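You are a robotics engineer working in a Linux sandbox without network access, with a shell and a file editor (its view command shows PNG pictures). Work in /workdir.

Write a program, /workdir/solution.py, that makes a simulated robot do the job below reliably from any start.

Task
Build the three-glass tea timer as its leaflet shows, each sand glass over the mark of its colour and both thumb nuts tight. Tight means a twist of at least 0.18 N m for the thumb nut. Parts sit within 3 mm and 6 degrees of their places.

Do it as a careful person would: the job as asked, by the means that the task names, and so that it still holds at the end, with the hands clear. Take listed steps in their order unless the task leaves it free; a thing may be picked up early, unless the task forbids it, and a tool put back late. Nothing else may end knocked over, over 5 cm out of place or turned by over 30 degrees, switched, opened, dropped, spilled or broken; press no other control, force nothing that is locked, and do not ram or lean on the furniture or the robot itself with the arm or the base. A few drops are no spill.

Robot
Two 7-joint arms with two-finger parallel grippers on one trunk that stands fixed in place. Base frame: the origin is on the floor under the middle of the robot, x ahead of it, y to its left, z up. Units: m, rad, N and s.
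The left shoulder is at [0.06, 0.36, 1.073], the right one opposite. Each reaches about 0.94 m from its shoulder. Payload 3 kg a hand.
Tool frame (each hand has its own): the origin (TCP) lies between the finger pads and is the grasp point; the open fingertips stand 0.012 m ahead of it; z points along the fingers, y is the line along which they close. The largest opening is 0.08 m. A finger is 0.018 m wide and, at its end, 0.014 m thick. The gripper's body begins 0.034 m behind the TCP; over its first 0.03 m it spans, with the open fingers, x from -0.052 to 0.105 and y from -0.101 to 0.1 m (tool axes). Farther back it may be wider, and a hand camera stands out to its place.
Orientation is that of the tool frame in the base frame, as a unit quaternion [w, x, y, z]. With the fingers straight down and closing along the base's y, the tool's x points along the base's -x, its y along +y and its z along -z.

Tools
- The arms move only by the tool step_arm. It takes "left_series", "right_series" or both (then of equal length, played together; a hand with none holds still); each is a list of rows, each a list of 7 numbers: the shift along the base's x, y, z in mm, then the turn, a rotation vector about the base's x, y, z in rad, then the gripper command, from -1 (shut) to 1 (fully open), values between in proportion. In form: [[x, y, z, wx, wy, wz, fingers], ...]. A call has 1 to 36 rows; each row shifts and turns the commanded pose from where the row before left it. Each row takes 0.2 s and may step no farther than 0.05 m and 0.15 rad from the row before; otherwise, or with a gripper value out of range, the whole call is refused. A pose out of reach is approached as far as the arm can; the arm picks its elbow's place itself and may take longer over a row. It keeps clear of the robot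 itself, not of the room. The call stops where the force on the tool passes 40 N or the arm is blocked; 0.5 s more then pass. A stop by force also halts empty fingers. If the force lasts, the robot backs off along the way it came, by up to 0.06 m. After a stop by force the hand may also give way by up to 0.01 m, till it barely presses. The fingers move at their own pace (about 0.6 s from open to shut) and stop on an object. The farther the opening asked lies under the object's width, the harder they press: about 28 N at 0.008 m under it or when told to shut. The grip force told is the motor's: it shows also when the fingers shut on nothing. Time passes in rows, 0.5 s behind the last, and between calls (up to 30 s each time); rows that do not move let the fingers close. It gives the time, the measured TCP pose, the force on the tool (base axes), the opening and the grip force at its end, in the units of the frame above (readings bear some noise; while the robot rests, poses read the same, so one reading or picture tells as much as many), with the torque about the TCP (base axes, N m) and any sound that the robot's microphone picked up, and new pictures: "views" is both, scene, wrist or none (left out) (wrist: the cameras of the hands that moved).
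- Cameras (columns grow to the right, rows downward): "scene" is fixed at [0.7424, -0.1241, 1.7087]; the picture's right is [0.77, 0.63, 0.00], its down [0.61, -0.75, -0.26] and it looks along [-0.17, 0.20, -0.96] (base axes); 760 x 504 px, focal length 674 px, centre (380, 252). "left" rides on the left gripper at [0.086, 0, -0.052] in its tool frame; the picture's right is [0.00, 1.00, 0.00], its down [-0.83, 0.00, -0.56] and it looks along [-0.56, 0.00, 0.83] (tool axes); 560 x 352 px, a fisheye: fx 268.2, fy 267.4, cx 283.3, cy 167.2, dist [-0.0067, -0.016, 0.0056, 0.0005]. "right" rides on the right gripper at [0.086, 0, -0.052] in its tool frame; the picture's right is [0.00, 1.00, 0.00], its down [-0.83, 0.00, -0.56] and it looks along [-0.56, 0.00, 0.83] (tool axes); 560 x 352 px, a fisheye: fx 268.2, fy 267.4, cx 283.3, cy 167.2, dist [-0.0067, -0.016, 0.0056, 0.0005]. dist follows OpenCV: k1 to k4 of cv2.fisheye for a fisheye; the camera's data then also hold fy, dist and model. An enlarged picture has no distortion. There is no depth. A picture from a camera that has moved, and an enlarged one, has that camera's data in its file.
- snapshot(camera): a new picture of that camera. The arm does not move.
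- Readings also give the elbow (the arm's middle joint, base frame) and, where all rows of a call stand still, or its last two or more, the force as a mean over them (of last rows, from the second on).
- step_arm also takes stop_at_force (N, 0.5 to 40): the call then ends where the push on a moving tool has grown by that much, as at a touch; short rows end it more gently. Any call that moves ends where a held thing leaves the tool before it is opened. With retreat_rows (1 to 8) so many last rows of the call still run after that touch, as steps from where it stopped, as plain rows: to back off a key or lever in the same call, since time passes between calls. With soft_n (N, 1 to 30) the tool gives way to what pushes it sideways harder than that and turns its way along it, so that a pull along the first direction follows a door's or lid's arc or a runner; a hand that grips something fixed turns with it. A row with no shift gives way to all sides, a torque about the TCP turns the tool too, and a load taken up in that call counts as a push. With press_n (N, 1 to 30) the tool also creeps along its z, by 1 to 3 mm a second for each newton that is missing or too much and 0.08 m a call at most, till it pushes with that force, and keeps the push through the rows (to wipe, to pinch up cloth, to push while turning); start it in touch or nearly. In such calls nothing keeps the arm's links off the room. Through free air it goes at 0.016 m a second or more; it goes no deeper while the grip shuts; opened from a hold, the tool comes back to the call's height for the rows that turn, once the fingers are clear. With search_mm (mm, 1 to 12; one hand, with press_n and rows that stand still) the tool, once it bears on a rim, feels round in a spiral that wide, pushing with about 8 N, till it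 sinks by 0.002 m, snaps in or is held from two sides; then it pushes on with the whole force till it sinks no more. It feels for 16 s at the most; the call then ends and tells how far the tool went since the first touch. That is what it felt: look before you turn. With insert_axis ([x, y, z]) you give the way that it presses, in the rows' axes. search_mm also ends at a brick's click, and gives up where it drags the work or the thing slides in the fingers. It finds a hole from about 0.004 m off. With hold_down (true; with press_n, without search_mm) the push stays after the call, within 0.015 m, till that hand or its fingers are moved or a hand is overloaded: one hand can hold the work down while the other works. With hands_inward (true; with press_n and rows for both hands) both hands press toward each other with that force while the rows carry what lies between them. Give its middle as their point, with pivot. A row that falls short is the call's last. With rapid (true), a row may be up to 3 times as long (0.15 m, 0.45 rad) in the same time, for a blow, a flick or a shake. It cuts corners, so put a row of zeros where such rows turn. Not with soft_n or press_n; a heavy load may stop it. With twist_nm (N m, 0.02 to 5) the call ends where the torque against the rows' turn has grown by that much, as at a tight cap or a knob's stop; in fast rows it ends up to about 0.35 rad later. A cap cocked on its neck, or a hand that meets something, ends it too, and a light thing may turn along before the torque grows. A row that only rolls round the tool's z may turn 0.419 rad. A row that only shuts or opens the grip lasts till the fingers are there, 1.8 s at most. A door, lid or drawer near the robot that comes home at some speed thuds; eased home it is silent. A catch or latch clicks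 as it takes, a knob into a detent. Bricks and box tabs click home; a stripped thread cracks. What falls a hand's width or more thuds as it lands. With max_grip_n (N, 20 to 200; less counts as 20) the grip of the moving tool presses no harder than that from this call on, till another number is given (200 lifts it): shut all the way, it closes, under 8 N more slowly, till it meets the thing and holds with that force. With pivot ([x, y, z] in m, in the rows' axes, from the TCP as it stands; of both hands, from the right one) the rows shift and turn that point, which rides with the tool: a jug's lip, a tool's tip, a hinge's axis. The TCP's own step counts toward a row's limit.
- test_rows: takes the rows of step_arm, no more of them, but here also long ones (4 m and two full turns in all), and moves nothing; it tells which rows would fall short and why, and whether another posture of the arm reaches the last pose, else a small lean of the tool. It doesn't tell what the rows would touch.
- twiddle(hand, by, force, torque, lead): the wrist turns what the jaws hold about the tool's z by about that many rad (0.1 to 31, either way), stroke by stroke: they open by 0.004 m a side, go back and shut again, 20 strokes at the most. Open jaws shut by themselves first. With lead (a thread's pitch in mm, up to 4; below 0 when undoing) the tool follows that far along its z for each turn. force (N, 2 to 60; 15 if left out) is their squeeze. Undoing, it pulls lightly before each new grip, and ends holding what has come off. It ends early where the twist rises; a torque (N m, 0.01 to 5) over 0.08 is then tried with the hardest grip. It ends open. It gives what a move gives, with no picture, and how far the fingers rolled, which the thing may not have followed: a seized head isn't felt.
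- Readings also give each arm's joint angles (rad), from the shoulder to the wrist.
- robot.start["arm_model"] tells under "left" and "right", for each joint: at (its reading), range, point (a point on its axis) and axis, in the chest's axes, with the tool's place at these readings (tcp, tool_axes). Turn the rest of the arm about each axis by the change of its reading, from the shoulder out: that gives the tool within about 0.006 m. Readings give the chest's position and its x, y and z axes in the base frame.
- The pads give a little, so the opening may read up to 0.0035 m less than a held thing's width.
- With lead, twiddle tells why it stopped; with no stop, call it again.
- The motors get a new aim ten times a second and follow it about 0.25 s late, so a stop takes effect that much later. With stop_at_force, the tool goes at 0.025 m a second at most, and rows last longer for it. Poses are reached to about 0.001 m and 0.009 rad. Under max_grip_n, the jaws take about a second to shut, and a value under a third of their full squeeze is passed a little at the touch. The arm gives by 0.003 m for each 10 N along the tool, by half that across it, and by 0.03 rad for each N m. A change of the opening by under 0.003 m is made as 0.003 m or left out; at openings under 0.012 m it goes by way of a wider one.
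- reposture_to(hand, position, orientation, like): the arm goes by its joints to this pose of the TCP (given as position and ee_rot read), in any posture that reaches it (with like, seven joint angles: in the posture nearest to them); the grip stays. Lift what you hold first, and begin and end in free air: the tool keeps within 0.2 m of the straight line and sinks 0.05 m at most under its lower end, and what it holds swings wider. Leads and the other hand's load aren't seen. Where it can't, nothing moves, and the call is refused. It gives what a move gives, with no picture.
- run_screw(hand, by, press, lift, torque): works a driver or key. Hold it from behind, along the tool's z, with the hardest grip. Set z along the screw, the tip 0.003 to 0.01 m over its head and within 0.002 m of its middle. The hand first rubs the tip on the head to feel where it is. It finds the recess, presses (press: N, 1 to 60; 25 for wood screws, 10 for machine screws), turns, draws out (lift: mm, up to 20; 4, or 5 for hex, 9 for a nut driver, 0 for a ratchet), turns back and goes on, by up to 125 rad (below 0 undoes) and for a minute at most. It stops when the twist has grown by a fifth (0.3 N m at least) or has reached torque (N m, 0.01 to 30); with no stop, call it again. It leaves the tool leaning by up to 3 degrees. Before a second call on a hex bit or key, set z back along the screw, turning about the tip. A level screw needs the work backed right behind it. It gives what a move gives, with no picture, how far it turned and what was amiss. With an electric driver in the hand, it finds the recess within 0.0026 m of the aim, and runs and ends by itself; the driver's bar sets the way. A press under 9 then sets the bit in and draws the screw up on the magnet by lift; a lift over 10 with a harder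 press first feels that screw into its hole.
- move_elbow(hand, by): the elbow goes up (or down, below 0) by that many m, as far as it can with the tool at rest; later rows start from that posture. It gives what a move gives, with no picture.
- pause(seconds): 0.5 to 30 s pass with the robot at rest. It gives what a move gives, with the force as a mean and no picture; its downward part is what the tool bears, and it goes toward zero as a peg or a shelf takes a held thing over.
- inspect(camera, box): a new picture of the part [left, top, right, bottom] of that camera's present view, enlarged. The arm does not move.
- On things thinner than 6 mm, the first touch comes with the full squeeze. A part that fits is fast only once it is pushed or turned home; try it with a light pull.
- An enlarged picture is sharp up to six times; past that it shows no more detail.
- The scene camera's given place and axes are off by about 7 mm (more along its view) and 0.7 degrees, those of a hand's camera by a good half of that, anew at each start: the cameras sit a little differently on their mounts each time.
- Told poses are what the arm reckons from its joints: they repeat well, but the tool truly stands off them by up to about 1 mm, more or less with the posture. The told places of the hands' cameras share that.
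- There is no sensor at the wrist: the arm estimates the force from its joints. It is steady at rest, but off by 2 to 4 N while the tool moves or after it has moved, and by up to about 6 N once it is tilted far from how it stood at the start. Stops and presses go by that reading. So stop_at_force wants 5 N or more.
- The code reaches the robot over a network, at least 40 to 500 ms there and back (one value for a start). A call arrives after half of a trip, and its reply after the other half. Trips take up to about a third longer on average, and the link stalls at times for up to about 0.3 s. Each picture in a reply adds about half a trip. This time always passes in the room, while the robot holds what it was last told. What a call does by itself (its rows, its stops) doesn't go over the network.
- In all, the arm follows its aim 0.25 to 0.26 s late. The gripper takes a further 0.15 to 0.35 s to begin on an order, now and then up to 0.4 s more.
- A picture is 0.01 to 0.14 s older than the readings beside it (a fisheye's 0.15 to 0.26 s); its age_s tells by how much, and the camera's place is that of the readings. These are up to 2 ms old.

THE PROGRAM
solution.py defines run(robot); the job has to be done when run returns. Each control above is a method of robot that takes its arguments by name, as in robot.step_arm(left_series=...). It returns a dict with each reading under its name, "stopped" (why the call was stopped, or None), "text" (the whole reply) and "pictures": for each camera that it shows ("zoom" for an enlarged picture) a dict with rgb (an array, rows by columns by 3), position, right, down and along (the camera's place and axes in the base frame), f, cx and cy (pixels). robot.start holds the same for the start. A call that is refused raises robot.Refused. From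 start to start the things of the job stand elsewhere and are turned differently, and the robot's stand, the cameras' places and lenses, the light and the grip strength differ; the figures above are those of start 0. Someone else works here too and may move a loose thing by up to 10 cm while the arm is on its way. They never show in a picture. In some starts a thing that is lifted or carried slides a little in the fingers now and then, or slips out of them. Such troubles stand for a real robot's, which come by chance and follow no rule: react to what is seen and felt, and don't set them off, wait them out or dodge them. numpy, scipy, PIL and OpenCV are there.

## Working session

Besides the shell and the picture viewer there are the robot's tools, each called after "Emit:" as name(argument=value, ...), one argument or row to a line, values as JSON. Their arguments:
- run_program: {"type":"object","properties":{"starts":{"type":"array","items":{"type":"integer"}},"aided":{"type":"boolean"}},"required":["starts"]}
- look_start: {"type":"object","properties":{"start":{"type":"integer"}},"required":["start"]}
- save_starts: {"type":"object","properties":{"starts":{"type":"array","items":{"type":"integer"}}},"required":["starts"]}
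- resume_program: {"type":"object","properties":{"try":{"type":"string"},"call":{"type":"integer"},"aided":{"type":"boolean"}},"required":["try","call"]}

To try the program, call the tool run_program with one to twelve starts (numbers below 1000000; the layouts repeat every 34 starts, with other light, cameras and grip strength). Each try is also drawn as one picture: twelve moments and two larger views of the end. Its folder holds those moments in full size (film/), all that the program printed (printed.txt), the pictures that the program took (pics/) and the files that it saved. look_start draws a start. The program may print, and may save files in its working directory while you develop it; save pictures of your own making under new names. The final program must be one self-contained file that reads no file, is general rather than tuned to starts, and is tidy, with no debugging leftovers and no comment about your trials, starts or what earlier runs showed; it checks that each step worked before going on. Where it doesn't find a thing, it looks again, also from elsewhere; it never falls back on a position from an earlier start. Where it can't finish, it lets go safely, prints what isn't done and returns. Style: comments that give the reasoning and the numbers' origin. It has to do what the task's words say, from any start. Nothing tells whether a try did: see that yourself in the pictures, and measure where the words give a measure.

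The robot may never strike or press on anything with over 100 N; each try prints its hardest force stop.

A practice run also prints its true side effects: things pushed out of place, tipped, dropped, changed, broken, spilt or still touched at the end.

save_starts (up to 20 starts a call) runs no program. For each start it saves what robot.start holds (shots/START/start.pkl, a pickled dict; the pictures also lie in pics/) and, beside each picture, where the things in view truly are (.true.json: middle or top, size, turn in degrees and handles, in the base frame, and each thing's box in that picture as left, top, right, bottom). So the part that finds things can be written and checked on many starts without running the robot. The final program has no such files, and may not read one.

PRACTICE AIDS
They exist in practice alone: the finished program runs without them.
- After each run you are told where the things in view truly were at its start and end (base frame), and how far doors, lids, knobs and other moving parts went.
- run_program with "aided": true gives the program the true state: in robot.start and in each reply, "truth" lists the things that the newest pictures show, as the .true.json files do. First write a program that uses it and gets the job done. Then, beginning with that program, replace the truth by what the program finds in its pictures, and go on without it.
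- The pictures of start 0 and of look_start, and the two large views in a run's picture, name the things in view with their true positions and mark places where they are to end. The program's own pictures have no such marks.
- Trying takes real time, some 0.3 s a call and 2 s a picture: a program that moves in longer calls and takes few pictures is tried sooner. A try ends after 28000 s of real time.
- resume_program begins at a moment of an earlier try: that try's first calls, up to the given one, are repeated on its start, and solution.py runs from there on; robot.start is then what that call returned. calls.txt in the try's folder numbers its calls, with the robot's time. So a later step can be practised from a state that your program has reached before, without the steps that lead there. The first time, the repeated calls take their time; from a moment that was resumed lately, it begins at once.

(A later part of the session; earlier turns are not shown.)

```bash
cd /workdir; cat dev/z_dev.py dev/off.py dev/truthlib.py tmp/p2.py; cat dev/x2.py; cat last.sh
```

```text
# ======== development wrapper
import sys, time, pickle, traceback, os
np.set_printoptions(suppress=True, precision=4, linewidth=200)
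CAP = 750; LOG = []; STATE = dict(t=0.0, n=0, calls=0, truth={}, job=None)
def log(*a):
    with open('log.txt', 'a') as f: f.write(f"[{STATE['t']:.0f} #{STATE['calls']}] " + ' '.join(str(x) for x in a) + '\n')
_call = Arm.call
def call(self, control, **k):
    r = _call(self, control, **k); STATE['t'] = r.get('t', STATE['t']); STATE['calls'] += 1
    if r.get('truth'): STATE['truth'] = r['truth']
    if r.get('stopped'): log('   stop', self.name, self['position'], self['wrist_force'], r['stopped'][:70])
    if STATE['t'] > CAP: raise TimeoutError('dev cap')
    if control == 'step_arm':
        e = np.array(self['elbow']); dev = np.linalg.norm(e - self.joints(self.aim)[0])
        if abs(dev - STATE.get(self.name, 0)) > 0.04: STATE[self.name] = dev; log('   elbow', self.name, e, f'{dev:.2f}', self['position'], f'{self.aim.yaw:.0f} {self.aim.tilt:.0f}', self['joint angles'])
    txt = r.get('text', '')
    for line in txt.splitlines():
        if any(w in line.lower() for w in ('sound', 'heard', 'fell short', 'out of reach', 'thud', 'click', 'crack')): log('   text', line[:200])
    return r
Arm.call = call
NAMES = {'base': 'timer base', 'pillar': 'timer pillar', 'bar': 'timer top bar', 'nut': 'thumb nut'}
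HALF = {'base': 0.063, 'pillar': 0.045, 'bar': 0.005, 'nut': 0.008, 'glass': 0.0525}
def vs_truth(p):
    if p.kind not in HALF: return ''
    n = NAMES.get(p.kind) or f'{p.colour} sand glass'; c = p.point(0, 0, HALF[p.kind])
    T = [t for t in STATE['truth'] or [] if t['name'] == n]
    if not T: return ''
    t = min(T, key=lambda t: np.linalg.norm(c - t['centre']))
    return f"err {np.round(1000 * (c - t['centre']), 1)}" + (f" {wrap(p.yaw - t['yaw'], 180):.1f}" if p.kind in ('base', 'bar') else '') + (f" tilt {t['tilt']}" if t.get('tilt') else '')
def overlay(view, parts, others):
    im = (np.clip(view.rgb[:, :, ::-1] / 255, 0, 1) ** 0.7 * 255).astype(np.uint8).copy()
    for o in all_outlines([view], parts, others):
        for u in view.pixels(o.points): cv2.circle(im, tuple(int(v) for v in np.round(u * 16)), 12, (0, 255, 0), -1, cv2.LINE_AA, 4)
    return im
_fit = fit
def fit(views, parts, spread, others=(), pivot=None, frame=np.eye(3)):
    out, share = _fit(views, parts, spread, others, pivot, frame)
    who = sys._getframe(1).f_code.co_name
    if who not in ('find', 'calibrate'):
        STATE['n'] += 1; n = STATE['n']
        d = (out[0].p - parts[0].p) @ frame * 1000; r = np.degrees(Rotation.from_matrix(out[0].R @ parts[0].R.T).as_rotvec()) @ frame
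        log(f'   fit{n} {who} {parts[0].name} {share:.2f} d {np.round(d, 1)} r {np.round(r, 1)}', vs_truth(out[0]))
        cv2.imwrite(f'fit{n:03d}.jpg', overlay(views[0], out, others))
        v = views[0]
        pk = lambda L: [(q.kind, q.p, q.R, q.colour) for q in L]
        pic = dict(v.picture); pic['rgb'] = cv2.imencode('.jpg', pic['rgb'], [1, 97])[1]
        pickle.dump(dict(pic=pic, hand=v.arm.name, err=v.arm.camera_error, col=v.arm.table_colour, w=v.opening, parts=pk(parts), others=pk(others), spread=spread, pivot=pivot, frame=frame, truth=STATE['truth']), open(f'fit{n:03d}.pkl', 'wb'))
    return out, share
def traced(cls, name, show):
    f = getattr(cls, name)
    def g(self, *a, **k):
        t0 = time.process_time(); r = f(self, *a, **k); log(name, show(self, r, *a), f'cpu {time.process_time() - t0:.0f}' if time.process_time() - t0 > 3 else ''); return r
    setattr(cls, name, g)
def fm(m): return 'none' if m is None or m.arm is None else f"{m.arm.name} {m.part.name} {m.part.p} -> {m.seat or m.target.p} tilt {m.place.tilt:.0f} yaw {m.pick.yaw if m.pick else 0:.0f}>{m.place.yaw:.0f} off {m.offset} cost {m.cost:.1f}"
def before(cls, name, show):
    f = getattr(cls, name)
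    def g(self, *a, **k):
        log('>', name, show(self, *a)); return f(self, *a, **k)
    setattr(cls, name, g)
before(Job, 'pick', lambda s, m: fm(m)); before(Job, 'fit_in', lambda s, m: ''); before(Job, 'put_down', lambda s, m: ''); before(Job, 'tighten', lambda s, m: m)
before(Job, 'follow_timer', lambda s, m: '')
traced(Job, 'pick', lambda s, r, m: (m.arm['width'], m.arm['grip_force']))
traced(Job, 'read_marks', lambda s, r: s.bench.marks)
traced(Job, 'start_nut', lambda s, r, a, seat: (r, a['position']))
traced(Job, 'regrip', lambda s, r, a, seat: (a['position'], a['width'], a['grip_force'], round(s.turned[seat])))
traced(Job, 'turned_along', lambda s, r, a, seat, most: f"{r:.1f} of {most:.0f} z {a['position'][2]} turned {s.turned[seat]:.0f}")
traced(Job, 'mean_twist', lambda s, r, a: f"{r:.3f} {a['wrist_force']} z {a['position'][2]}")
traced(Job, 'pull_tight', lambda s, r, *a: f'{r:.3f}')
traced(Arm, 'lower', lambda s, r, d, **k: f"{d:.4f} missing {r:.4f} at {s['position']} F {s['wrist_force']}")
traced(Arm, 'settle', lambda s, r, pose, point=np.zeros(3): f"miss {np.round(1000 * (pose.p + pose.R @ point - s.position - s.orientation @ point), 1)} {np.round(np.degrees(Rotation.from_matrix(pose.R @ s.orientation.T).as_rotvec()), 1)}")
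traced(Planner, 'base_move', lambda s, r, b: fm(r))
traced(Survey, 'find', lambda s, r, model, *a: f"{model[0].name} z {model[0].p[2]:.3f} {r[1]:.2f} " + (f"{r[0][0].p} {r[0][0].yaw:.0f}" if r[0] else ''))
_cal = calibrate
def calibrate(arm, views, base):
    b, q = _cal(arm, views, base); log('calibrate', arm.name, f'{q:.2f}', arm.camera_error, b.p, vs_truth(b)); return b, q
_inv = Survey.inventory
def inventory(self, bench):
    b = _inv(self, bench); k = STATE['job'].surveys
    im = np.zeros((300, 400, 3), np.uint8); im[b.on_table > 0] = 80
    for pts, col in [(b.clutter, (0, 0, 255))] + [(p.surface(), (255, 128, 0) if p in b.fixtures else (0, 255, 0)) for p in b.things]:
        for x in pts: cv2.circle(im, (int((x[1] + 0.6) / CELL), int((x[0] - 0.2) / CELL)), int(col[2] > 0), col, -1)
    cv2.imwrite(f'map{k}.png', im)
    for i, v in enumerate(self.views): cv2.imwrite(f'survey{k}_{i}.jpg', overlay(v, [*b.timer, *b.loose], b.fixtures))
    pk = lambda L: [(q.kind, q.p, q.R, q.colour) for q in L]
    pickle.dump(dict(views=[dict(pic=v.picture, hand=v.arm.name, err=v.arm.camera_error, col=v.arm.table_colour, w=v.opening) for v in self.views], table=self.table, timer=pk(b.timer), fixtures=pk(b.fixtures), loose=pk(b.loose), filled=[(s.kind, s.x, s.colour) for s in b.filled], truth=STATE['truth']), open(f'survey{k}.pkl', 'wb'))
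    return b
Survey.inventory = inventory
_init = Job.__init__
def init(self, robot): _init(self, robot); STATE['job'] = self
Job.__init__ = init
_print = print
def print(*a): log('PRINT', *a); _print(f"[{STATE['t']:.0f}]", *a)
_run = run
def run(robot):
    try: _run(robot)
    except Exception: print(traceback.format_exc()[-700:])
"""offline helpers"""
import pickle, glob, json, sys, os, numpy as np, cv2
sys.path.insert(0,'/workdir')
from mont import mont
np.set_printoptions(suppress=True,precision=4,linewidth=220)
MODS=[m for m in ['a_head','b_arm','c_parts','d_bench','e_see','f_find','g_plan','h_job'] if os.path.exists(f'/workdir/dev/{m}.py')]
for _m in MODS: exec(compile(open(f'/workdir/dev/{_m}.py').read(),_m,'exec'))
class FakeArm:
    def __init__(s,name): s.name=name; s.camera_error=np.zeros(6); s.table_colour=None; s.w=0.08
    def __getitem__(s,k): return s.w
def draw(view,parts,scale=1,others=(),gamma=0.7,col=(0,255,0)):
    im=(np.clip(view.rgb[:,:,::-1]/255,0,1)**gamma*255).astype(np.uint8).copy()
    im=cv2.resize(im,None,fx=scale,fy=scale,interpolation=cv2.INTER_CUBIC)
    for p in parts:
        for o in outlines(view,p,[q for q in list(parts)+list(others) if q is not p]):
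            for u in view.pixels(o.points): cv2.circle(im,tuple(np.round(((u+.5)*scale-.5)*16).astype(int)),12,col,-1,cv2.LINE_AA,4)
    return im
def table_colour(pics):
    px=np.vstack([p['rgb'][::3,::3].reshape(-1,3) for p in pics]).astype(float)+6
    l=np.log(px); a=l[:,0]-l[:,1]; b=l[:,1]-l[:,2]
    ok=(b>0.15)&(a>0.1)&(px.sum(1)>np.median(px.sum(1)))
    return np.median(px[ok],axis=0)-6
def load11(s):
    d=pickle.load(open(f'/workdir/runs/011_start{s}/data.pkl','rb'))
    arms={h:FakeArm(h) for h in ('left','right')}; V={}
    for h,a in arms.items(): a.table_colour=table_colour([v['pic'] for v in d['views'] if v['hand']==h and v['tag']=='survey'])
    for v in d['views']:
        a=arms[v['hand']]; a.w=v['st'][v['hand']+'_width']; V.setdefault((v['tag'],v['hand']),[]).append(View(a,v['pic']))
    return d['truth'],arms,V
def calib_truth(arm,views,base,lock=(0.01,0.01,0,0,0,0.1)):
    spread=np.r_[lock,[0.005]*3,[0.008]*3]
    for reach in (0.01,0.008,0.006,0.004,0.003,0.002,0.001,0.001,0.001):
        edges,rates=[],[]
        for view in views:
            for o in outlines(view,base):
                edges.append(Edges.of(o,reach)); rates.append(np.c_[edges[-1].rates(base.p,np.eye(3)),-edges[-1].rates(view.eye,view.told_axes.T)])
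        step=robust_step(rates,edges,np.r_[np.zeros(6),arm.camera_error],spread,reach)
        [base]=moved([base],step[:6],base.p,np.eye(3)); arm.camera_error=arm.camera_error+step[6:]
    return base,sharpness(edges)
def plane_pic(view,origin,ex,ey,rx,ry,step,gamma=0.7):
    X,Y=np.meshgrid(np.arange(rx[0],rx[1]+1e-9,step),np.arange(ry[0],ry[1]+1e-9,step))
    P=origin+X[...,None]*ex+Y[...,None]*ey
    return sample(view.rgb,view.pixels(P)),X,Y
S15=[34,37,41,46,52,56,57,62,66,67]
def truth_parts(T):
    K={'timer base':('base',''),'timer pillar':('pillar',''),'timer top bar':('bar',''),'thumb nut':('nut',''),'red sand glass':('glass','red'),'green sand glass':('glass','green'),'yellow sand glass':('glass','yellow')}
    out=[]
    for t in T:
        if t['name'] in K:
            k,c=K[t['name']]; p=Part(k,np.array([*t['centre'][:2],0.73+HOLDER_LIFT[k]]),turn_z(t['yaw']),c)
            if not any(q.name==p.name and flat_distance(q.p,p.p)<0.01 for q in out): out.append(p)
    return out
def load15(s,cal=True):
    d=pickle.load(open(f'/workdir/runs/015_start{s}/data.pkl','rb'))
    arms={h:FakeArm(h) for h in ('left','right')}; V={}
    for h,a in arms.items(): a.table_colour=table_colour([v['pic'] for v in d['views'] if v['hand']==h and v['tag']=='survey'])
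    for v in d['views']:
        a=arms[v['hand']]; a.w=v['st'][v['hand']+'_width']; V.setdefault((v['tag'],v['hand']),[]).append(View(a,v['pic']))
    f=f'/workdir/tmp/cal{s}.pkl'
    if cal and os.path.exists(f):
        for h,e in pickle.load(open(f,'rb')).items(): arms[h].camera_error=e
    return d['truth'],truth_parts(d['truth']),arms,V
import json,pickle,numpy as np
def merged(i):
    T={}
    for c in ['scene','left','right']:
        for t in json.load(open(f'/workdir/shots/{i}/pics/000_{c}.true.json'))['things']:
            T[(t['name'],tuple(t['centre']))]=t
    return list(T.values())
exec(open('/workdir/dev/off.py').read())
sys.path.insert(0,'/workdir/dev'); from truthlib import merged
import time
class R0:
    def __init__(s,i): s.start=pickle.load(open(f'/workdir/shots/{i}/start.pkl','rb'))
def true_bench(i):
    T=merged(i); P=truth_parts(T); base=[p for p in P if p.kind=='base'][0]; loose=[p for p in P if p is not base]
    fx=list(holders_under(loose,0.73)); cl=[]
    on=np.zeros(GRID.shape[:2],np.uint8)
    for t in T:
        if t['name']=='leaflet':
            R=turn_z(t['yaw']); fx.append(Part('leaflet',np.array([*t['centre'][:2],0.73])-R[:,1]*0.193/2,R))
        if 'bottle' in t['name']: cl+=[ring(0.02,z)[::4]+[*t['centre'][:2],0] for z in np.linspace(.75,.855,5)]
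    xs=[p.p[0] for p in P]; ys=[p.p[1] for p in P]
    if i in (12,26,28): on[(GRID[...,0]>0.52)&(GRID[...,0]<0.88)]=1
    else: on[(GRID[...,0]>min(xs)-0.03)&(GRID[...,1]>min(ys)-0.03)&(GRID[...,1]<0.4)]=1
    return Bench(0.73,on,base,loose=tuple(loose),fixtures=tuple(fx),clutter=np.vstack(cl) if cl else np.zeros((0,3)))
def fm(m): return 'X' if m.arm is None else f"{m.arm.name[0]}{m.part.kind[:2]}{'' if m.seat else '>'}"+(f"/{m.place.tilt:.0f}" if m.place.tilt else '')+(f'@{m.offset[0]}' if m.offset[0] else '')+f":{m.cost:.1f}"
if __name__=='__main__':
  for i in map(int,sys.argv[1:]) if len(sys.argv)>1 else range(34):
    r=R0(i); arms=[Arm(r,'left'),Arm(r,'right')]; pl=Planner(arms); pl.active=arms[0]; b=true_bench(i); t=time.time()
    if len(b.loose)<8: print(i,'missing',[p.name for p in b.loose])
    m=pl.base_move(b); t1=time.time()-t; o=f'{i:2d} {t1:.0f}s '
    if m: o+=fm(m)+f'({m.target.p[0]:.2f},{m.target.p[1]:.2f},{m.target.yaw:.0f}) '; b=m.done_on(b)
    while b.empty_seats():
        m=pl.step(b)[0]; o+=fm(m)+' '
        if m.arm is None: break
        b=m.done_on(b); pl.active=m.arm
    print(o,[bool(pl.side_view(b,s)) for s in (-1,1)],flush=True)

# ======== experiments
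def tr(arm):
    arm.call('snapshot', camera=arm.name); T = STATE['truth']
    n = max([t for t in T if t['name'] == 'thumb nut'], key=lambda t: t['centre'][2]); B = [t for t in T if t['name'] == 'timer base'][0]
    return n, B
def st(arm, tag):
    M, F = arm['moment'][2], arm['wrist_force']; n, B = tr(arm); rel = wrap(n['yaw'] - B['yaw'])
    log('X', tag, 'z', round(arm.position[2], 4), 'yaw', round(arm.aim.yaw), 'Fz', F[2], 'M', M, arm['width'], arm['grip_force'], 'nut', n['centre'][2], 'base', B['yaw'], 'rel', rel); return rel, B['yaw']
def bulk(arm, pose):
    elbow, wrist = arm.joints(pose); pts = np.vstack([Solid(block(*b), '').surface[::2] for b in HAND_BOXES])
    return np.vstack([as_balls(pose.p + pts @ pose.R.T), as_balls(pose.p - np.outer(np.linspace(0.16, 0.26, 6), pose.R[:, 2]), 0.052), as_balls(np.linspace(wrist, elbow, 12), 0.085)])
def helper(job, A, seat):
    B = [a for a in job.arms if a is not A][0]; bench = job.bench; top = bench.base.point(-seat.x, 0, ROD_TOP)
    grasp = job.nut_pose(A, seat); best = (-1, None, None); poses = []
    for tilt in (0, 20, -20, 35, -35, 50, -50):
        for yaw in B.yaws_for(top, 0, 20):
            p = Pose(top + up(FINGERTIP * np.cos(np.radians(tilt)) + 0.009 * abs(np.sin(np.radians(tilt)))), yaw, tilt)
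            c = job.planner.pose_cost(bench, B, p.shifted(up(0.006)), 0.0, 0.04)
            if c < 2: poses.append((c, p))
    for y0 in grasp.yaw - np.arange(0, 200, 25):
        balls = np.vstack([bulk(A, replace(grasp, yaw=y0 - d)) for d in (0, 35, 70)])
        for c, p in poses:
            g = min(B.clearance(p, 0, balls), 0.05) - 0.01 * c - abs(p.tilt) / 5000
            if g > best[0]: best = (g, p, y0)
    log('X helper', best); return B, best[1], best[2]
def torque_test(job, seat):
    arm = job.planner.active
    while job.turned[seat] < 2100:
        job.regrip(arm, seat); s = min(270, 2110 - job.turned[seat])
        arm.move(arm.aim.shifted(up(-0.002))); job.roll(arm, s); arm.move(arm.aim.shifted(up(0.002))); job.turned[seat] += s
        if job.turned[seat] in (810, 1620, 2110): job.turned_along(arm, seat, 10)
    def grip(z, yaw=None):
        arm.set_opening(0.036); n, B = tr(arm)
        g = Pose(np.array([*n['centre'][:2], z]), job.nut_pose(arm, seat).yaw - 100 if yaw is None else yaw)
        arm.move(replace(arm.aim, yaw=g.yaw), turn=7.5); arm.settle(g); arm.set_opening(0); return st(arm, f'grip {z}')
    r0, b0 = grip(0.8635); arm.move(arm.aim.shifted(up(-0.003)))
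    for k in range(16):
        job.roll(arm, 10, 5); r, b = st(arm, 'snug')
        if abs(wrap(b - b0)) > 4: break
    arm.move(arm.aim.shifted(up(0.003))); job.roll(arm, wrap(b - b0), 5)
    for z in (0.8635, 0.865, 0.867):
        r0, b0 = grip(z); arm.move(arm.aim.shifted(up(-0.012)), step=0.003); st(arm, 'pressed')
        for k in range(4): job.roll(arm, 7, 3.5); r, b = st(arm, 'turn')
        for k in range(6):
            job.roll(arm, -7, 3.5); r, b = st(arm, 'undo')
            if wrap(r - r0) > -3: break
        arm.move(replace(arm.aim.at_height(arm.position[2] + 0.001)), step=0.004)
    job.turned_along(arm, seat, 20)
    B, pose, y0 = helper(job, arm, seat)
    grip(0.8635, y0); B.ask_opening(0)
    away = unit((pose.p - arm.aim.p) * [1, 1, 0]); pre = pose.shifted(0.06 * away + up(0.12))
    log('X fly', B.move(B.within_reach(replace(pre, p=(B.aim.p + pre.p) / 2 + up(0.03))), B.within_reach(pre), pose.shifted(up(0.02))), B.position, pose.p)
    B.lower(0.025, step=0.002); B.move(B.aim.shifted(up(-0.007)), step=0.002); log('X B', B.position, B['wrist_force'])
    for k in range(12): job.roll(arm, 5, 2.5); st(arm, 'held')
    for z, d in ((0.862, 0), (0.8635, 0.005), (0.8635, 0.01)):
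        grip(z, y0); arm.move(arm.aim.shifted(up(-d - 1e-5)), step=0.003)
        for k in range(5): job.roll(arm, 8, 4); st(arm, f'held press {d}')
        arm.move(arm.aim.shifted(up(d + 1e-5)), step=0.004)
    B.move(B.aim.shifted(up(0.03))); arm.set_opening(0.04); arm.move(arm.aim.shifted(up(0.03)))
def drop_test(job, rng):
    def step(kind, drop):
        seat = next(s for s in job.bench.empty_seats() if s.kind == kind and any(p.name == s.name for p in job.bench.loose))
        moves = [job.planner.carry(job.bench, p, job.bench.on(seat), seat) for p in job.bench.loose if p.name == seat.name]
        move = min(moves, key=lambda m: m.cost)
        if move.arm is None: return log('X no move', kind)
        job.pick(move); arm = move.arm
        if not drop: return job.fit_in(move)
        way = job.planner.way(job.bench, arm, arm.pose_for(job.bench.on(seat, HOVER), move.place.yaw)); poses = []; s = arm.aim
        for g in way: poses += s.steps_to(g, 0.03, 7.5); s = g
        k = int(rng.integers(1, len(poses))); rows = arm.rows_through(poses[:36])
        for row in rows[k:]: row[6] = 0.2
        arm.call('step_arm', **{f'{arm.name}_series': rows}); arm.aim = poses[:36][-1]; arm.aim_R = arm.aim.R; arm.load = None
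        log('X dropped', seat.name, k, 'of', len(poses), poses[min(k + 2, len(poses) - 1)].p)
    for plan in ([('pillar', 0), ('glass', 0), ('nut', 1), ('glass', 1)], [('pillar', 1), ('nut', 1)], [('bar', 1), ('glass', 1)]):
        keep = job.bench
        for kind, drop in plan:
            try: step(kind, drop)
            except (Lost, StopIteration) as e:
                log('X lost', kind, e)
                for a in job.arms: a.load = None
        job.take_stock()
        log('X truth', [(t['name'], t['centre'], t['tilt']) for t in STATE['truth'] if t['tilt'] > 3])
def _run(robot):
    job = Job(robot); job.take_stock(); p = job.bench.base.p
    torque = any(flat_distance(p, q) < 0.006 for q in [(0.44, 0.155), (0.638, 0.107), (0.779, 0.162), (0.673, 0.046), (0.62, -0.054), (0.623, 0.018)])
    if not torque: return drop_test(job, np.random.default_rng(int(p[0] * 1e4)))
    _e = Bench.empty_seats
    Bench.empty_seats = lambda s: [x for x in _e(s) if x.kind != 'glass']
    def tighten(seat): torque_test(job, seat); raise SystemExit
    job.tighten = tighten; ts = job.take_stock; first = [1]
    job.take_stock = lambda: first.pop() if first else ts()
    job.surveys = 6
    try: job.work()
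    except SystemExit: pass
#!/bin/bash
# print the latest run folder
ls -d /workdir/runs/* | tail -${1:-1}
```

```bash
cd /workdir; ls runs | tr '\n' ' '; echo; grep -h "X truth\|X dropped\|X lost" runs/018_start{5,6,7,10,11,13}/log.txt | cut -c1-330; grep "PRINT" runs/016_*/log.txt runs/017_*/log.txt | cut -c1-170
```

```text
003_start1 004_start0 005_start0 006_start8 007_start8 008_start8 009_start8 010_start8 011_start1 011_start14 011_start16 011_start26 012_start2 012_start27 012_start8 013_start2 013_start36 013_start70 014_start2 014_start70 015_start34 015_start37 015_start41 015_start46 015_start52 015_start56 015_start57 015_start62 015_start66 015_start67 016_start0 016_start1 016_start27 016_start4 017_start0 017_start10 017_start11 017_start12 017_start13 017_start15 017_start3 017_start34 017_start5 017_start6 017_start7 017_start9 018_start10 018_start11 018_start13 018_start15 018_start3 018_start34 018_start4 018_start5 018_start6 018_start7 018_start70 018_start9 
[191 #108] X lost nut the nut is not where it was
[212 #120] X dropped yellow glass 6 of 15 [0.5072 0.044  0.9632]
[239 #139] X truth []
[274 #151] X dropped pillar 7 of 11 [0.6333 0.0321 0.9701]
[294 #163] X dropped nut 17 of 23 [0.6141 0.1382 0.902 ]
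[324 #182] X truth [('green sand glass', [0.531, 0.034, 0.742], 90), ('timer pillar', [0.686, 0.1, 0.737], 90)]
[366 #195] X lost bar the bar was not caught
[386 #207] X dropped yellow glass 14 of 22 [0.584  0.0788 0.9799]
[414 #226] X truth [('green sand glass', [0.53, 0.032, 0.742], 90), ('timer pillar', [0.686, 0.1, 0.737], 90)]
[198 #116] X dropped nut 14 of 18 [0.5464 0.1179 0.9018]
[214 #125] X dropped yellow glass 1 of 13 [ 0.4199 -0.0081  0.9623]
[240 #144] X truth []
[282 #157] X dropped pillar 6 of 12 [0.7223 0.1465 0.97  ]
[308 #176] X truth []
[347 #188] X dropped bar 10 of 11 [0.6084 0.1362 0.8777]
[362 #197] X dropped yellow glass 7 of 13 [0.5614 0.1007 0.9617]
[179 #114] X dropped nut 5 of 12 [0.5894 0.1727 0.9024]
[196 #126] X dropped yellow glass 3 of 13 [0.4588 0.0511 0.9629]
[220 #145] X truth []
[259 #158] X dropped pillar 3 of 11 [0.7881 0.073  0.9704]
[278 #170] X dropped nut 14 of 22 [0.5994 0.1477 0.9015]
[303 #189] X truth [('thumb nut', [0.582, 0.173, 0.743], 83)]
[339 #199] X dropped bar 1 of 11 [0.4592 0.1812 0.893 ]
[342 #202] X lost glass the yellow glass is not where it was
[367 #221] X truth [('thumb nut', [0.582, 0.173, 0.743], 83)]
[263 #128] X lost nut the nut is not in the fingers
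[286 #140] X dropped yellow glass 6 of 15 [ 0.4791 -0.0329  0.9616]
[320 #159] X truth [('yellow sand glass', [0.507, -0.099, 0.742], 90)]
[366 #172] X dropped pillar 7 of 11 [ 0.636  -0.0566  0.9675]
[396 #185] X dropped nut 8 of 11 [0.5993 0.066  0.886 ]
[430 #204] X truth [('yellow sand glass', [0.507, -0.099, 0.742], 90), ('timer pillar', [0.71, -0.082, 0.749], 90)]
[475 #216] X dropped bar 9 of 14 [0.6014 0.0134 0.8925]
[497 #228] X dropped red glass 12 of 13 [ 0.6263 -0.0258  0.9615]
[532 #247] X truth [('yellow sand glass', [0.507, -0.099, 0.742], 90), ('red sand glass', [0.386, -0.024, 0.742], 90), ('timer pillar', [0.71, -0.082, 0.749], 90), ('timer top bar', [0.555, 0.023, 0.735], 180)]
[219 #116] X dropped nut 15 of 31 [ 0.5668 -0.0116  0.9006]
[243 #128] X dropped yellow glass 12 of 17 [0.6138 0.0689 0.9761]
[271 #147] X truth [('yellow sand glass', [0.512, 0.017, 0.742], 90), ('thumb nut', [0.496, -0.13, 0.738], 180)]
[315 #160] X dropped pillar 7 of 13 [0.7142 0.0548 0.9701]
[345 #179] X truth [('yellow sand glass', [0.512, 0.017, 0.742], 90), ('thumb nut', [0.496, -0.13, 0.738], 180)]
[385 #191] X dropped bar 2 of 11 [0.5028 0.1038 0.8951]
[406 #203] X dropped red glass 12 of 16 [0.6708 0.093  0.9775]
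[436 #222] X truth [('green sand glass', [0.598, 0.114, 0.754], 107), ('yellow sand glass', [0.512, 0.017, 0.742], 90), ('red sand glass', [0.704, 0.021, 0.742], 90), ('thumb nut', [0.496, -0.13, 0.738], 180)]
[198 #117] X dropped nut 1 of 19 [0.63   0.1368 0.9008]
[220 #129] X dropped yellow glass 13 of 17 [0.6409 0.0025 0.9613]
[246 #148] X truth [('yellow sand glass', [0.601, -0.111, 0.742], 90)]
[287 #161] X dropped pillar 8 of 11 [ 0.6645 -0.0575  0.9547]
[291 #164] X lost nut the nut is not where it was
[318 #183] X truth [('yellow sand glass', [0.601, -0.111, 0.742], 90)]
[358 #195] X dropped bar 4 of 16 [0.5122 0.0482 0.8923]
[375 #207] X dropped red glass 7 of 12 [ 0.624  -0.0344  0.9613]
[402 #226] X truth [('yellow sand glass', [0.601, -0.111, 0.742], 90)]
runs/016_start0/log.txt:[117 #62] PRINT Looking again: the pillar is not in the fingers.
runs/016_start0/log.txt:[182 #94] PRINT Looking again: the pillar is not in the fingers.
runs/016_start0/log.txt:[273 #142] PRINT Looking again: no pillar is to be seen within reach.
runs/016_start0/log.txt:[302 #161] PRINT Looking again: no pillar is to be seen within reach.
runs/016_start0/log.txt:[343 #180] PRINT Looking again: no pillar is to be seen within reach.
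runs/016_start0/log.txt:[396 #199] PRINT Looking again: no pillar is to be seen within reach.
runs/016_start0/log.txt:[447 #218] PRINT Looking again: no pillar is to be seen within reach.
runs/016_start0/log.txt:[489 #237] PRINT Looking again: no pillar is to be seen within reach.
runs/016_start0/log.txt:[542 #256] PRINT Looking again: no pillar is to be seen within reach.
runs/016_start0/log.txt:[562 #257] PRINT Not done: ['fit the pillar', 'fit the green glass', 'fit the yellow glass', 'fit the red glass', 'fit the bar', 'fit the nut', 'f
runs/016_start1/log.txt:[379 #247] PRINT Looking again: the nut is not in the fingers.
runs/016_start1/log.txt:[1241 #870] PRINT Looking again: the nut is not where it was.
runs/016_start1/log.txt:[1591 #1066] PRINT Looking again: the nut is not in the fingers.
runs/016_start1/log.txt:[1814 #1186] PRINT Looking again: the nut is not in the fingers.
runs/016_start1/log.txt:[1846 #1205] PRINT Looking again: no nut is to be seen within reach.
runs/016_start1/log.txt:[1893 #1225] PRINT Looking again: no nut is to be seen within reach.
runs/016_start1/log.txt:[1941 #1244] PRINT Looking again: no nut is to be seen within reach.
runs/016_start1/log.txt:[1988 #1264] PRINT Looking again: no nut is to be seen within reach.
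runs/016_start1/log.txt:[2034 #1283] PRINT Looking again: no nut is to be seen within reach.
runs/016_start1/log.txt:[2060 #1285] PRINT Not done: ['fit the nut'] {Seat(kind='nut', x=0.064, colour=''): np.float64(0.08)}
runs/016_start27/log.txt:[430 #230] PRINT Looking again: the nut is not in the fingers.
runs/016_start27/log.txt:[819 #464] PRINT Looking again: the timer is not where it was.
runs/016_start27/log.txt:[1627 #925] PRINT Looking again: the left hand did not get where it should (stopped in row 3 (left hand): the arm was blocked; the commanded pose
runs/016_start27/log.txt:[1933 #1068] PRINT Looking again: the nut is not in the fingers.
runs/016_start27/log.txt:[1963 #1087] PRINT Looking again: no nut is to be seen within reach.
runs/016_start27/log.txt:[2014 #1106] PRINT Looking again: no nut is to be seen within reach.
runs/016_start27/log.txt:[2066 #1125] PRINT Looking again: no nut is to be seen within reach.
runs/016_start27/log.txt:[2121 #1144] PRINT Looking again: no nut is to be seen within reach.
runs/016_start27/log.txt:[2174 #1163] PRINT Looking again: no nut is to be seen within reach.
runs/016_start27/log.txt:[2201 #1164] PRINT Not done: ['fit the nut'] {Seat(kind='nut', x=-0.064, colour=''): np.float64(0.3091666666666667)}
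runs/016_start4/log.txt:[224 #111] PRINT Looking again: the colour marks could not be read.
runs/016_start4/log.txt:[290 #137] PRINT Looking again: the colour marks could not be read.
runs/016_start4/log.txt:[356 #161] PRINT Looking again: the left hand did not get where it should (out of reach).
runs/016_start4/log.txt:[980 #572] PRINT py", line 1502, in regripgrep: runs/017_*/log.txt: No such file or directory
```

```bash
cd /workdir; for s in 9 15 34; do echo == $s; grep "X " runs/018_start$s/log.txt | grep -v "held\|undo\|helper\|fly" | cut -c1-150 | sed 's/^\[[0-9]* #[0-9]*\] X //' | tail -22; done
```

```text
== 9
pressed z 0.861 yaw -36 Fz 19.2 M -0.02 0.0265 22.8 nut 0.856 base 169.0 rel -11.0
turn z 0.8609 yaw -43 Fz 17.1 M 0.15 0.0265 22.8 nut 0.856 base 163.0 rel -12.0
turn z 0.8609 yaw -50 Fz 17.8 M 0.15 0.0265 23.1 nut 0.856 base 156.0 rel -12.0
turn z 0.8609 yaw -57 Fz 17.2 M 0.19 0.0265 23.2 nut 0.856 base 149.0 rel -12.0
turn z 0.8609 yaw -64 Fz 18.3 M 0.23 0.0265 23.2 nut 0.856 base 141.0 rel -11.0
grip 0.865 z 0.8659 yaw -36 Fz -0.7 M -0.01 0.0262 23.1 nut 0.856 base 148.0 rel -12.0
pressed z 0.8649 yaw -36 Fz 21.0 M -0.03 0.026 22.8 nut 0.856 base 148.0 rel -12.0
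turn z 0.8649 yaw -43 Fz 19.2 M 0.19 0.026 22.9 nut 0.856 base 148.0 rel -16.0
turn z 0.8649 yaw -50 Fz 18.5 M 0.07 0.0257 23.1 nut 0.856 base 148.0 rel -20.0
turn z 0.8649 yaw -57 Fz 19.9 M 0.16 0.0257 23.1 nut 0.856 base 148.0 rel -24.0
turn z 0.8648 yaw -64 Fz 19.4 M 0.27 0.026 22.7 nut 0.856 base 148.0 rel -28.0
grip 0.867 z 0.8668 yaw -36 Fz -1.4 M 0.03 0.026 23.1 nut 0.856 base 148.0 rel -11.0
pressed z 0.8647 yaw -36 Fz 20.5 M -0.03 0.026 23.1 nut 0.856 base 148.0 rel -11.0
turn z 0.8647 yaw -43 Fz 19.8 M 0.14 0.026 22.8 nut 0.856 base 148.0 rel -15.0
turn z 0.8648 yaw -50 Fz 19.3 M 0.3 0.0257 23.1 nut 0.856 base 148.0 rel -20.0
turn z 0.8649 yaw -57 Fz 18.9 M 0.14 0.0257 22.3 nut 0.856 base 148.0 rel -22.0
turn z 0.8649 yaw -64 Fz 17.4 M 0.22 0.026 22.9 nut 0.856 base 148.0 rel -27.0
grip 0.8635 z 0.8633 yaw -11 Fz -3.8 M 0.02 0.026 22.8 nut 0.856 base 147.0 rel -10.0
B [0.6777 0.0486 0.8711] [-3.9, -1.6, 10.3]
grip 0.862 z 0.8619 yaw -11 Fz -2.1 M -0.02 0.026 23.8 nut 0.856 base 148.0 rel -18.0
grip 0.8635 z 0.8639 yaw -11 Fz -4.2 M -0.05 0.026 23.5 nut 0.856 base 148.0 rel -20.0
grip 0.8635 z 0.8636 yaw -11 Fz -0.7 M 0.05 0.0262 23.1 nut 0.856 base 147.0 rel -22.0
== 15
grip 0.8635 z 0.8639 yaw 119 Fz 0.0 M -0.13 0.0262 21.6 nut 0.856 base 85.0 rel 158.0
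pressed z 0.8634 yaw 119 Fz 24.7 M -0.11 0.0262 21.6 nut 0.856 base 85.0 rel 158.0
turn z 0.8634 yaw 112 Fz 22.7 M -0.02 0.0262 21.0 nut 0.856 base 85.0 rel 157.0
turn z 0.8633 yaw 105 Fz 22.2 M 0.07 0.0261 21.5 nut 0.856 base 85.0 rel 157.0
turn z 0.8632 yaw 98 Fz 23.9 M 0.05 0.0258 21.2 nut 0.856 base 85.0 rel 154.0
turn z 0.8632 yaw 91 Fz 23.5 M 0.0 0.0258 20.8 nut 0.856 base 85.0 rel 153.0
grip 0.865 z 0.8649 yaw 119 Fz 0.2 M -0.2 0.0262 21.0 nut 0.856 base 85.0 rel 162.0
pressed z 0.8635 yaw 119 Fz 23.2 M -0.18 0.0262 20.8 nut 0.856 base 85.0 rel 162.0
turn z 0.8635 yaw 112 Fz 22.1 M -0.02 0.0262 20.6 nut 0.856 base 85.0 rel 161.0
turn z 0.8635 yaw 105 Fz 23.5 M -0.03 0.026 21.2 nut 0.856 base 85.0 rel 158.0
turn z 0.8634 yaw 98 Fz 23.0 M 0.05 0.026 20.9 nut 0.856 base 85.0 rel 153.0
turn z 0.8634 yaw 91 Fz 18.7 M 0.05 0.0258 21.7 nut 0.856 base 85.0 rel 152.0
grip 0.867 z 0.8667 yaw 119 Fz 0.8 M -0.07 0.0262 20.8 nut 0.856 base 84.0 rel 161.0
pressed z 0.8634 yaw 119 Fz 17.9 M -0.01 0.0262 21.1 nut 0.856 base 84.0 rel 161.0
turn z 0.8633 yaw 112 Fz 17.8 M -0.07 0.0262 21.1 nut 0.856 base 84.0 rel 161.0
turn z 0.8633 yaw 105 Fz 17.1 M 0.06 0.026 21.3 nut 0.856 base 84.0 rel 159.0
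turn z 0.8633 yaw 98 Fz 17.3 M 0.23 0.0258 21.2 nut 0.856 base 84.0 rel 155.0
turn z 0.8635 yaw 91 Fz 16.9 M 0.08 0.0258 21.0 nut 0.856 base 84.0 rel 154.0
grip 0.8635 z 0.8632 yaw 119 Fz -0.3 M -0.04 0.0266 21.3 nut 0.856 base 84.0 rel 163.0
B [0.4174 0.3344 1.1177] [0.7, -1.2, 0.3]
grip 0.862 z 0.8616 yaw 119 Fz -0.9 M -0.05 0.0264 21.3 nut 0.856 base 43.0 rel 161.0
grip 0.8635 z 0.8631 yaw 119 Fz 0.0 M -0.17 0.0264 21.3 nut 0.856 base 18.0 rel 161.0
== 34
pressed z 0.8624 yaw -37 Fz 22.5 M 0.04 0.0257 44.0 nut 0.856 base -90.0 rel 129.0
turn z 0.8608 yaw -44 Fz 20.3 M 0.0 0.0261 44.3 nut 0.856 base -90.0 rel 126.0
turn z 0.8606 yaw -51 Fz 18.6 M 0.15 0.0257 43.9 nut 0.856 base -93.0 rel 123.0
turn z 0.8606 yaw -58 Fz 18.8 M 0.1 0.0257 44.2 nut 0.856 base -97.0 rel 120.0
turn z 0.8606 yaw -65 Fz 17.7 M -0.01 0.0257 44.3 nut 0.856 base -104.0 rel 120.0
grip 0.865 z 0.8643 yaw -37 Fz 1.0 M -0.1 0.0254 43.8 nut 0.856 base -97.0 rel 132.0
pressed z 0.8647 yaw -37 Fz 23.5 M -0.08 0.0254 44.0 nut 0.856 base -97.0 rel 132.0
turn z 0.8646 yaw -44 Fz 23.0 M 0.12 0.0254 43.7 nut 0.856 base -97.0 rel 126.0
turn z 0.8647 yaw -51 Fz 23.5 M 0.18 0.0254 43.7 nut 0.856 base -97.0 rel 119.0
turn z 0.8647 yaw -58 Fz 23.0 M 0.15 0.0254 44.2 nut 0.856 base -97.0 rel 114.0
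turn z 0.8644 yaw -65 Fz 22.6 M 0.1 0.0257 43.8 nut 0.856 base -97.0 rel 110.0
grip 0.867 z 0.8663 yaw -37 Fz 0.5 M 0.06 0.0257 44.2 nut 0.856 base -97.0 rel 136.0
pressed z 0.8665 yaw -37 Fz 19.8 M -0.06 0.0257 44.2 nut 0.856 base -97.0 rel 136.0
turn z 0.8651 yaw -44 Fz 17.8 M -0.07 0.0257 43.6 nut 0.856 base -97.0 rel 133.0
turn z 0.8646 yaw -51 Fz 17.6 M 0.18 0.0257 43.8 nut 0.856 base -97.0 rel 126.0
turn z 0.8646 yaw -58 Fz 17.5 M 0.22 0.0257 44.3 nut 0.856 base -97.0 rel 119.0
turn z 0.8646 yaw -65 Fz 16.9 M 0.25 0.0257 44.1 nut 0.856 base -97.0 rel 113.0
grip 0.8635 z 0.8635 yaw -61 Fz -0.6 M -0.14 0.0257 43.7 nut 0.856 base -96.0 rel 136.0
B [ 0.6069 -0.0442  0.8697] [-0.9, -0.3, 12.5]
grip 0.862 z 0.8614 yaw -61 Fz -0.3 M 0.0 0.0257 44.5 nut 0.856 base -96.0 rel 112.0
grip 0.8635 z 0.8641 yaw -61 Fz 0.0 M -0.2 0.0254 43.9 nut 0.856 base -96.0 rel 110.0
grip 0.8635 z 0.8632 yaw -61 Fz 0.5 M -0.26 0.0257 44.3 nut 0.856 base -96.0 rel 108.0
```

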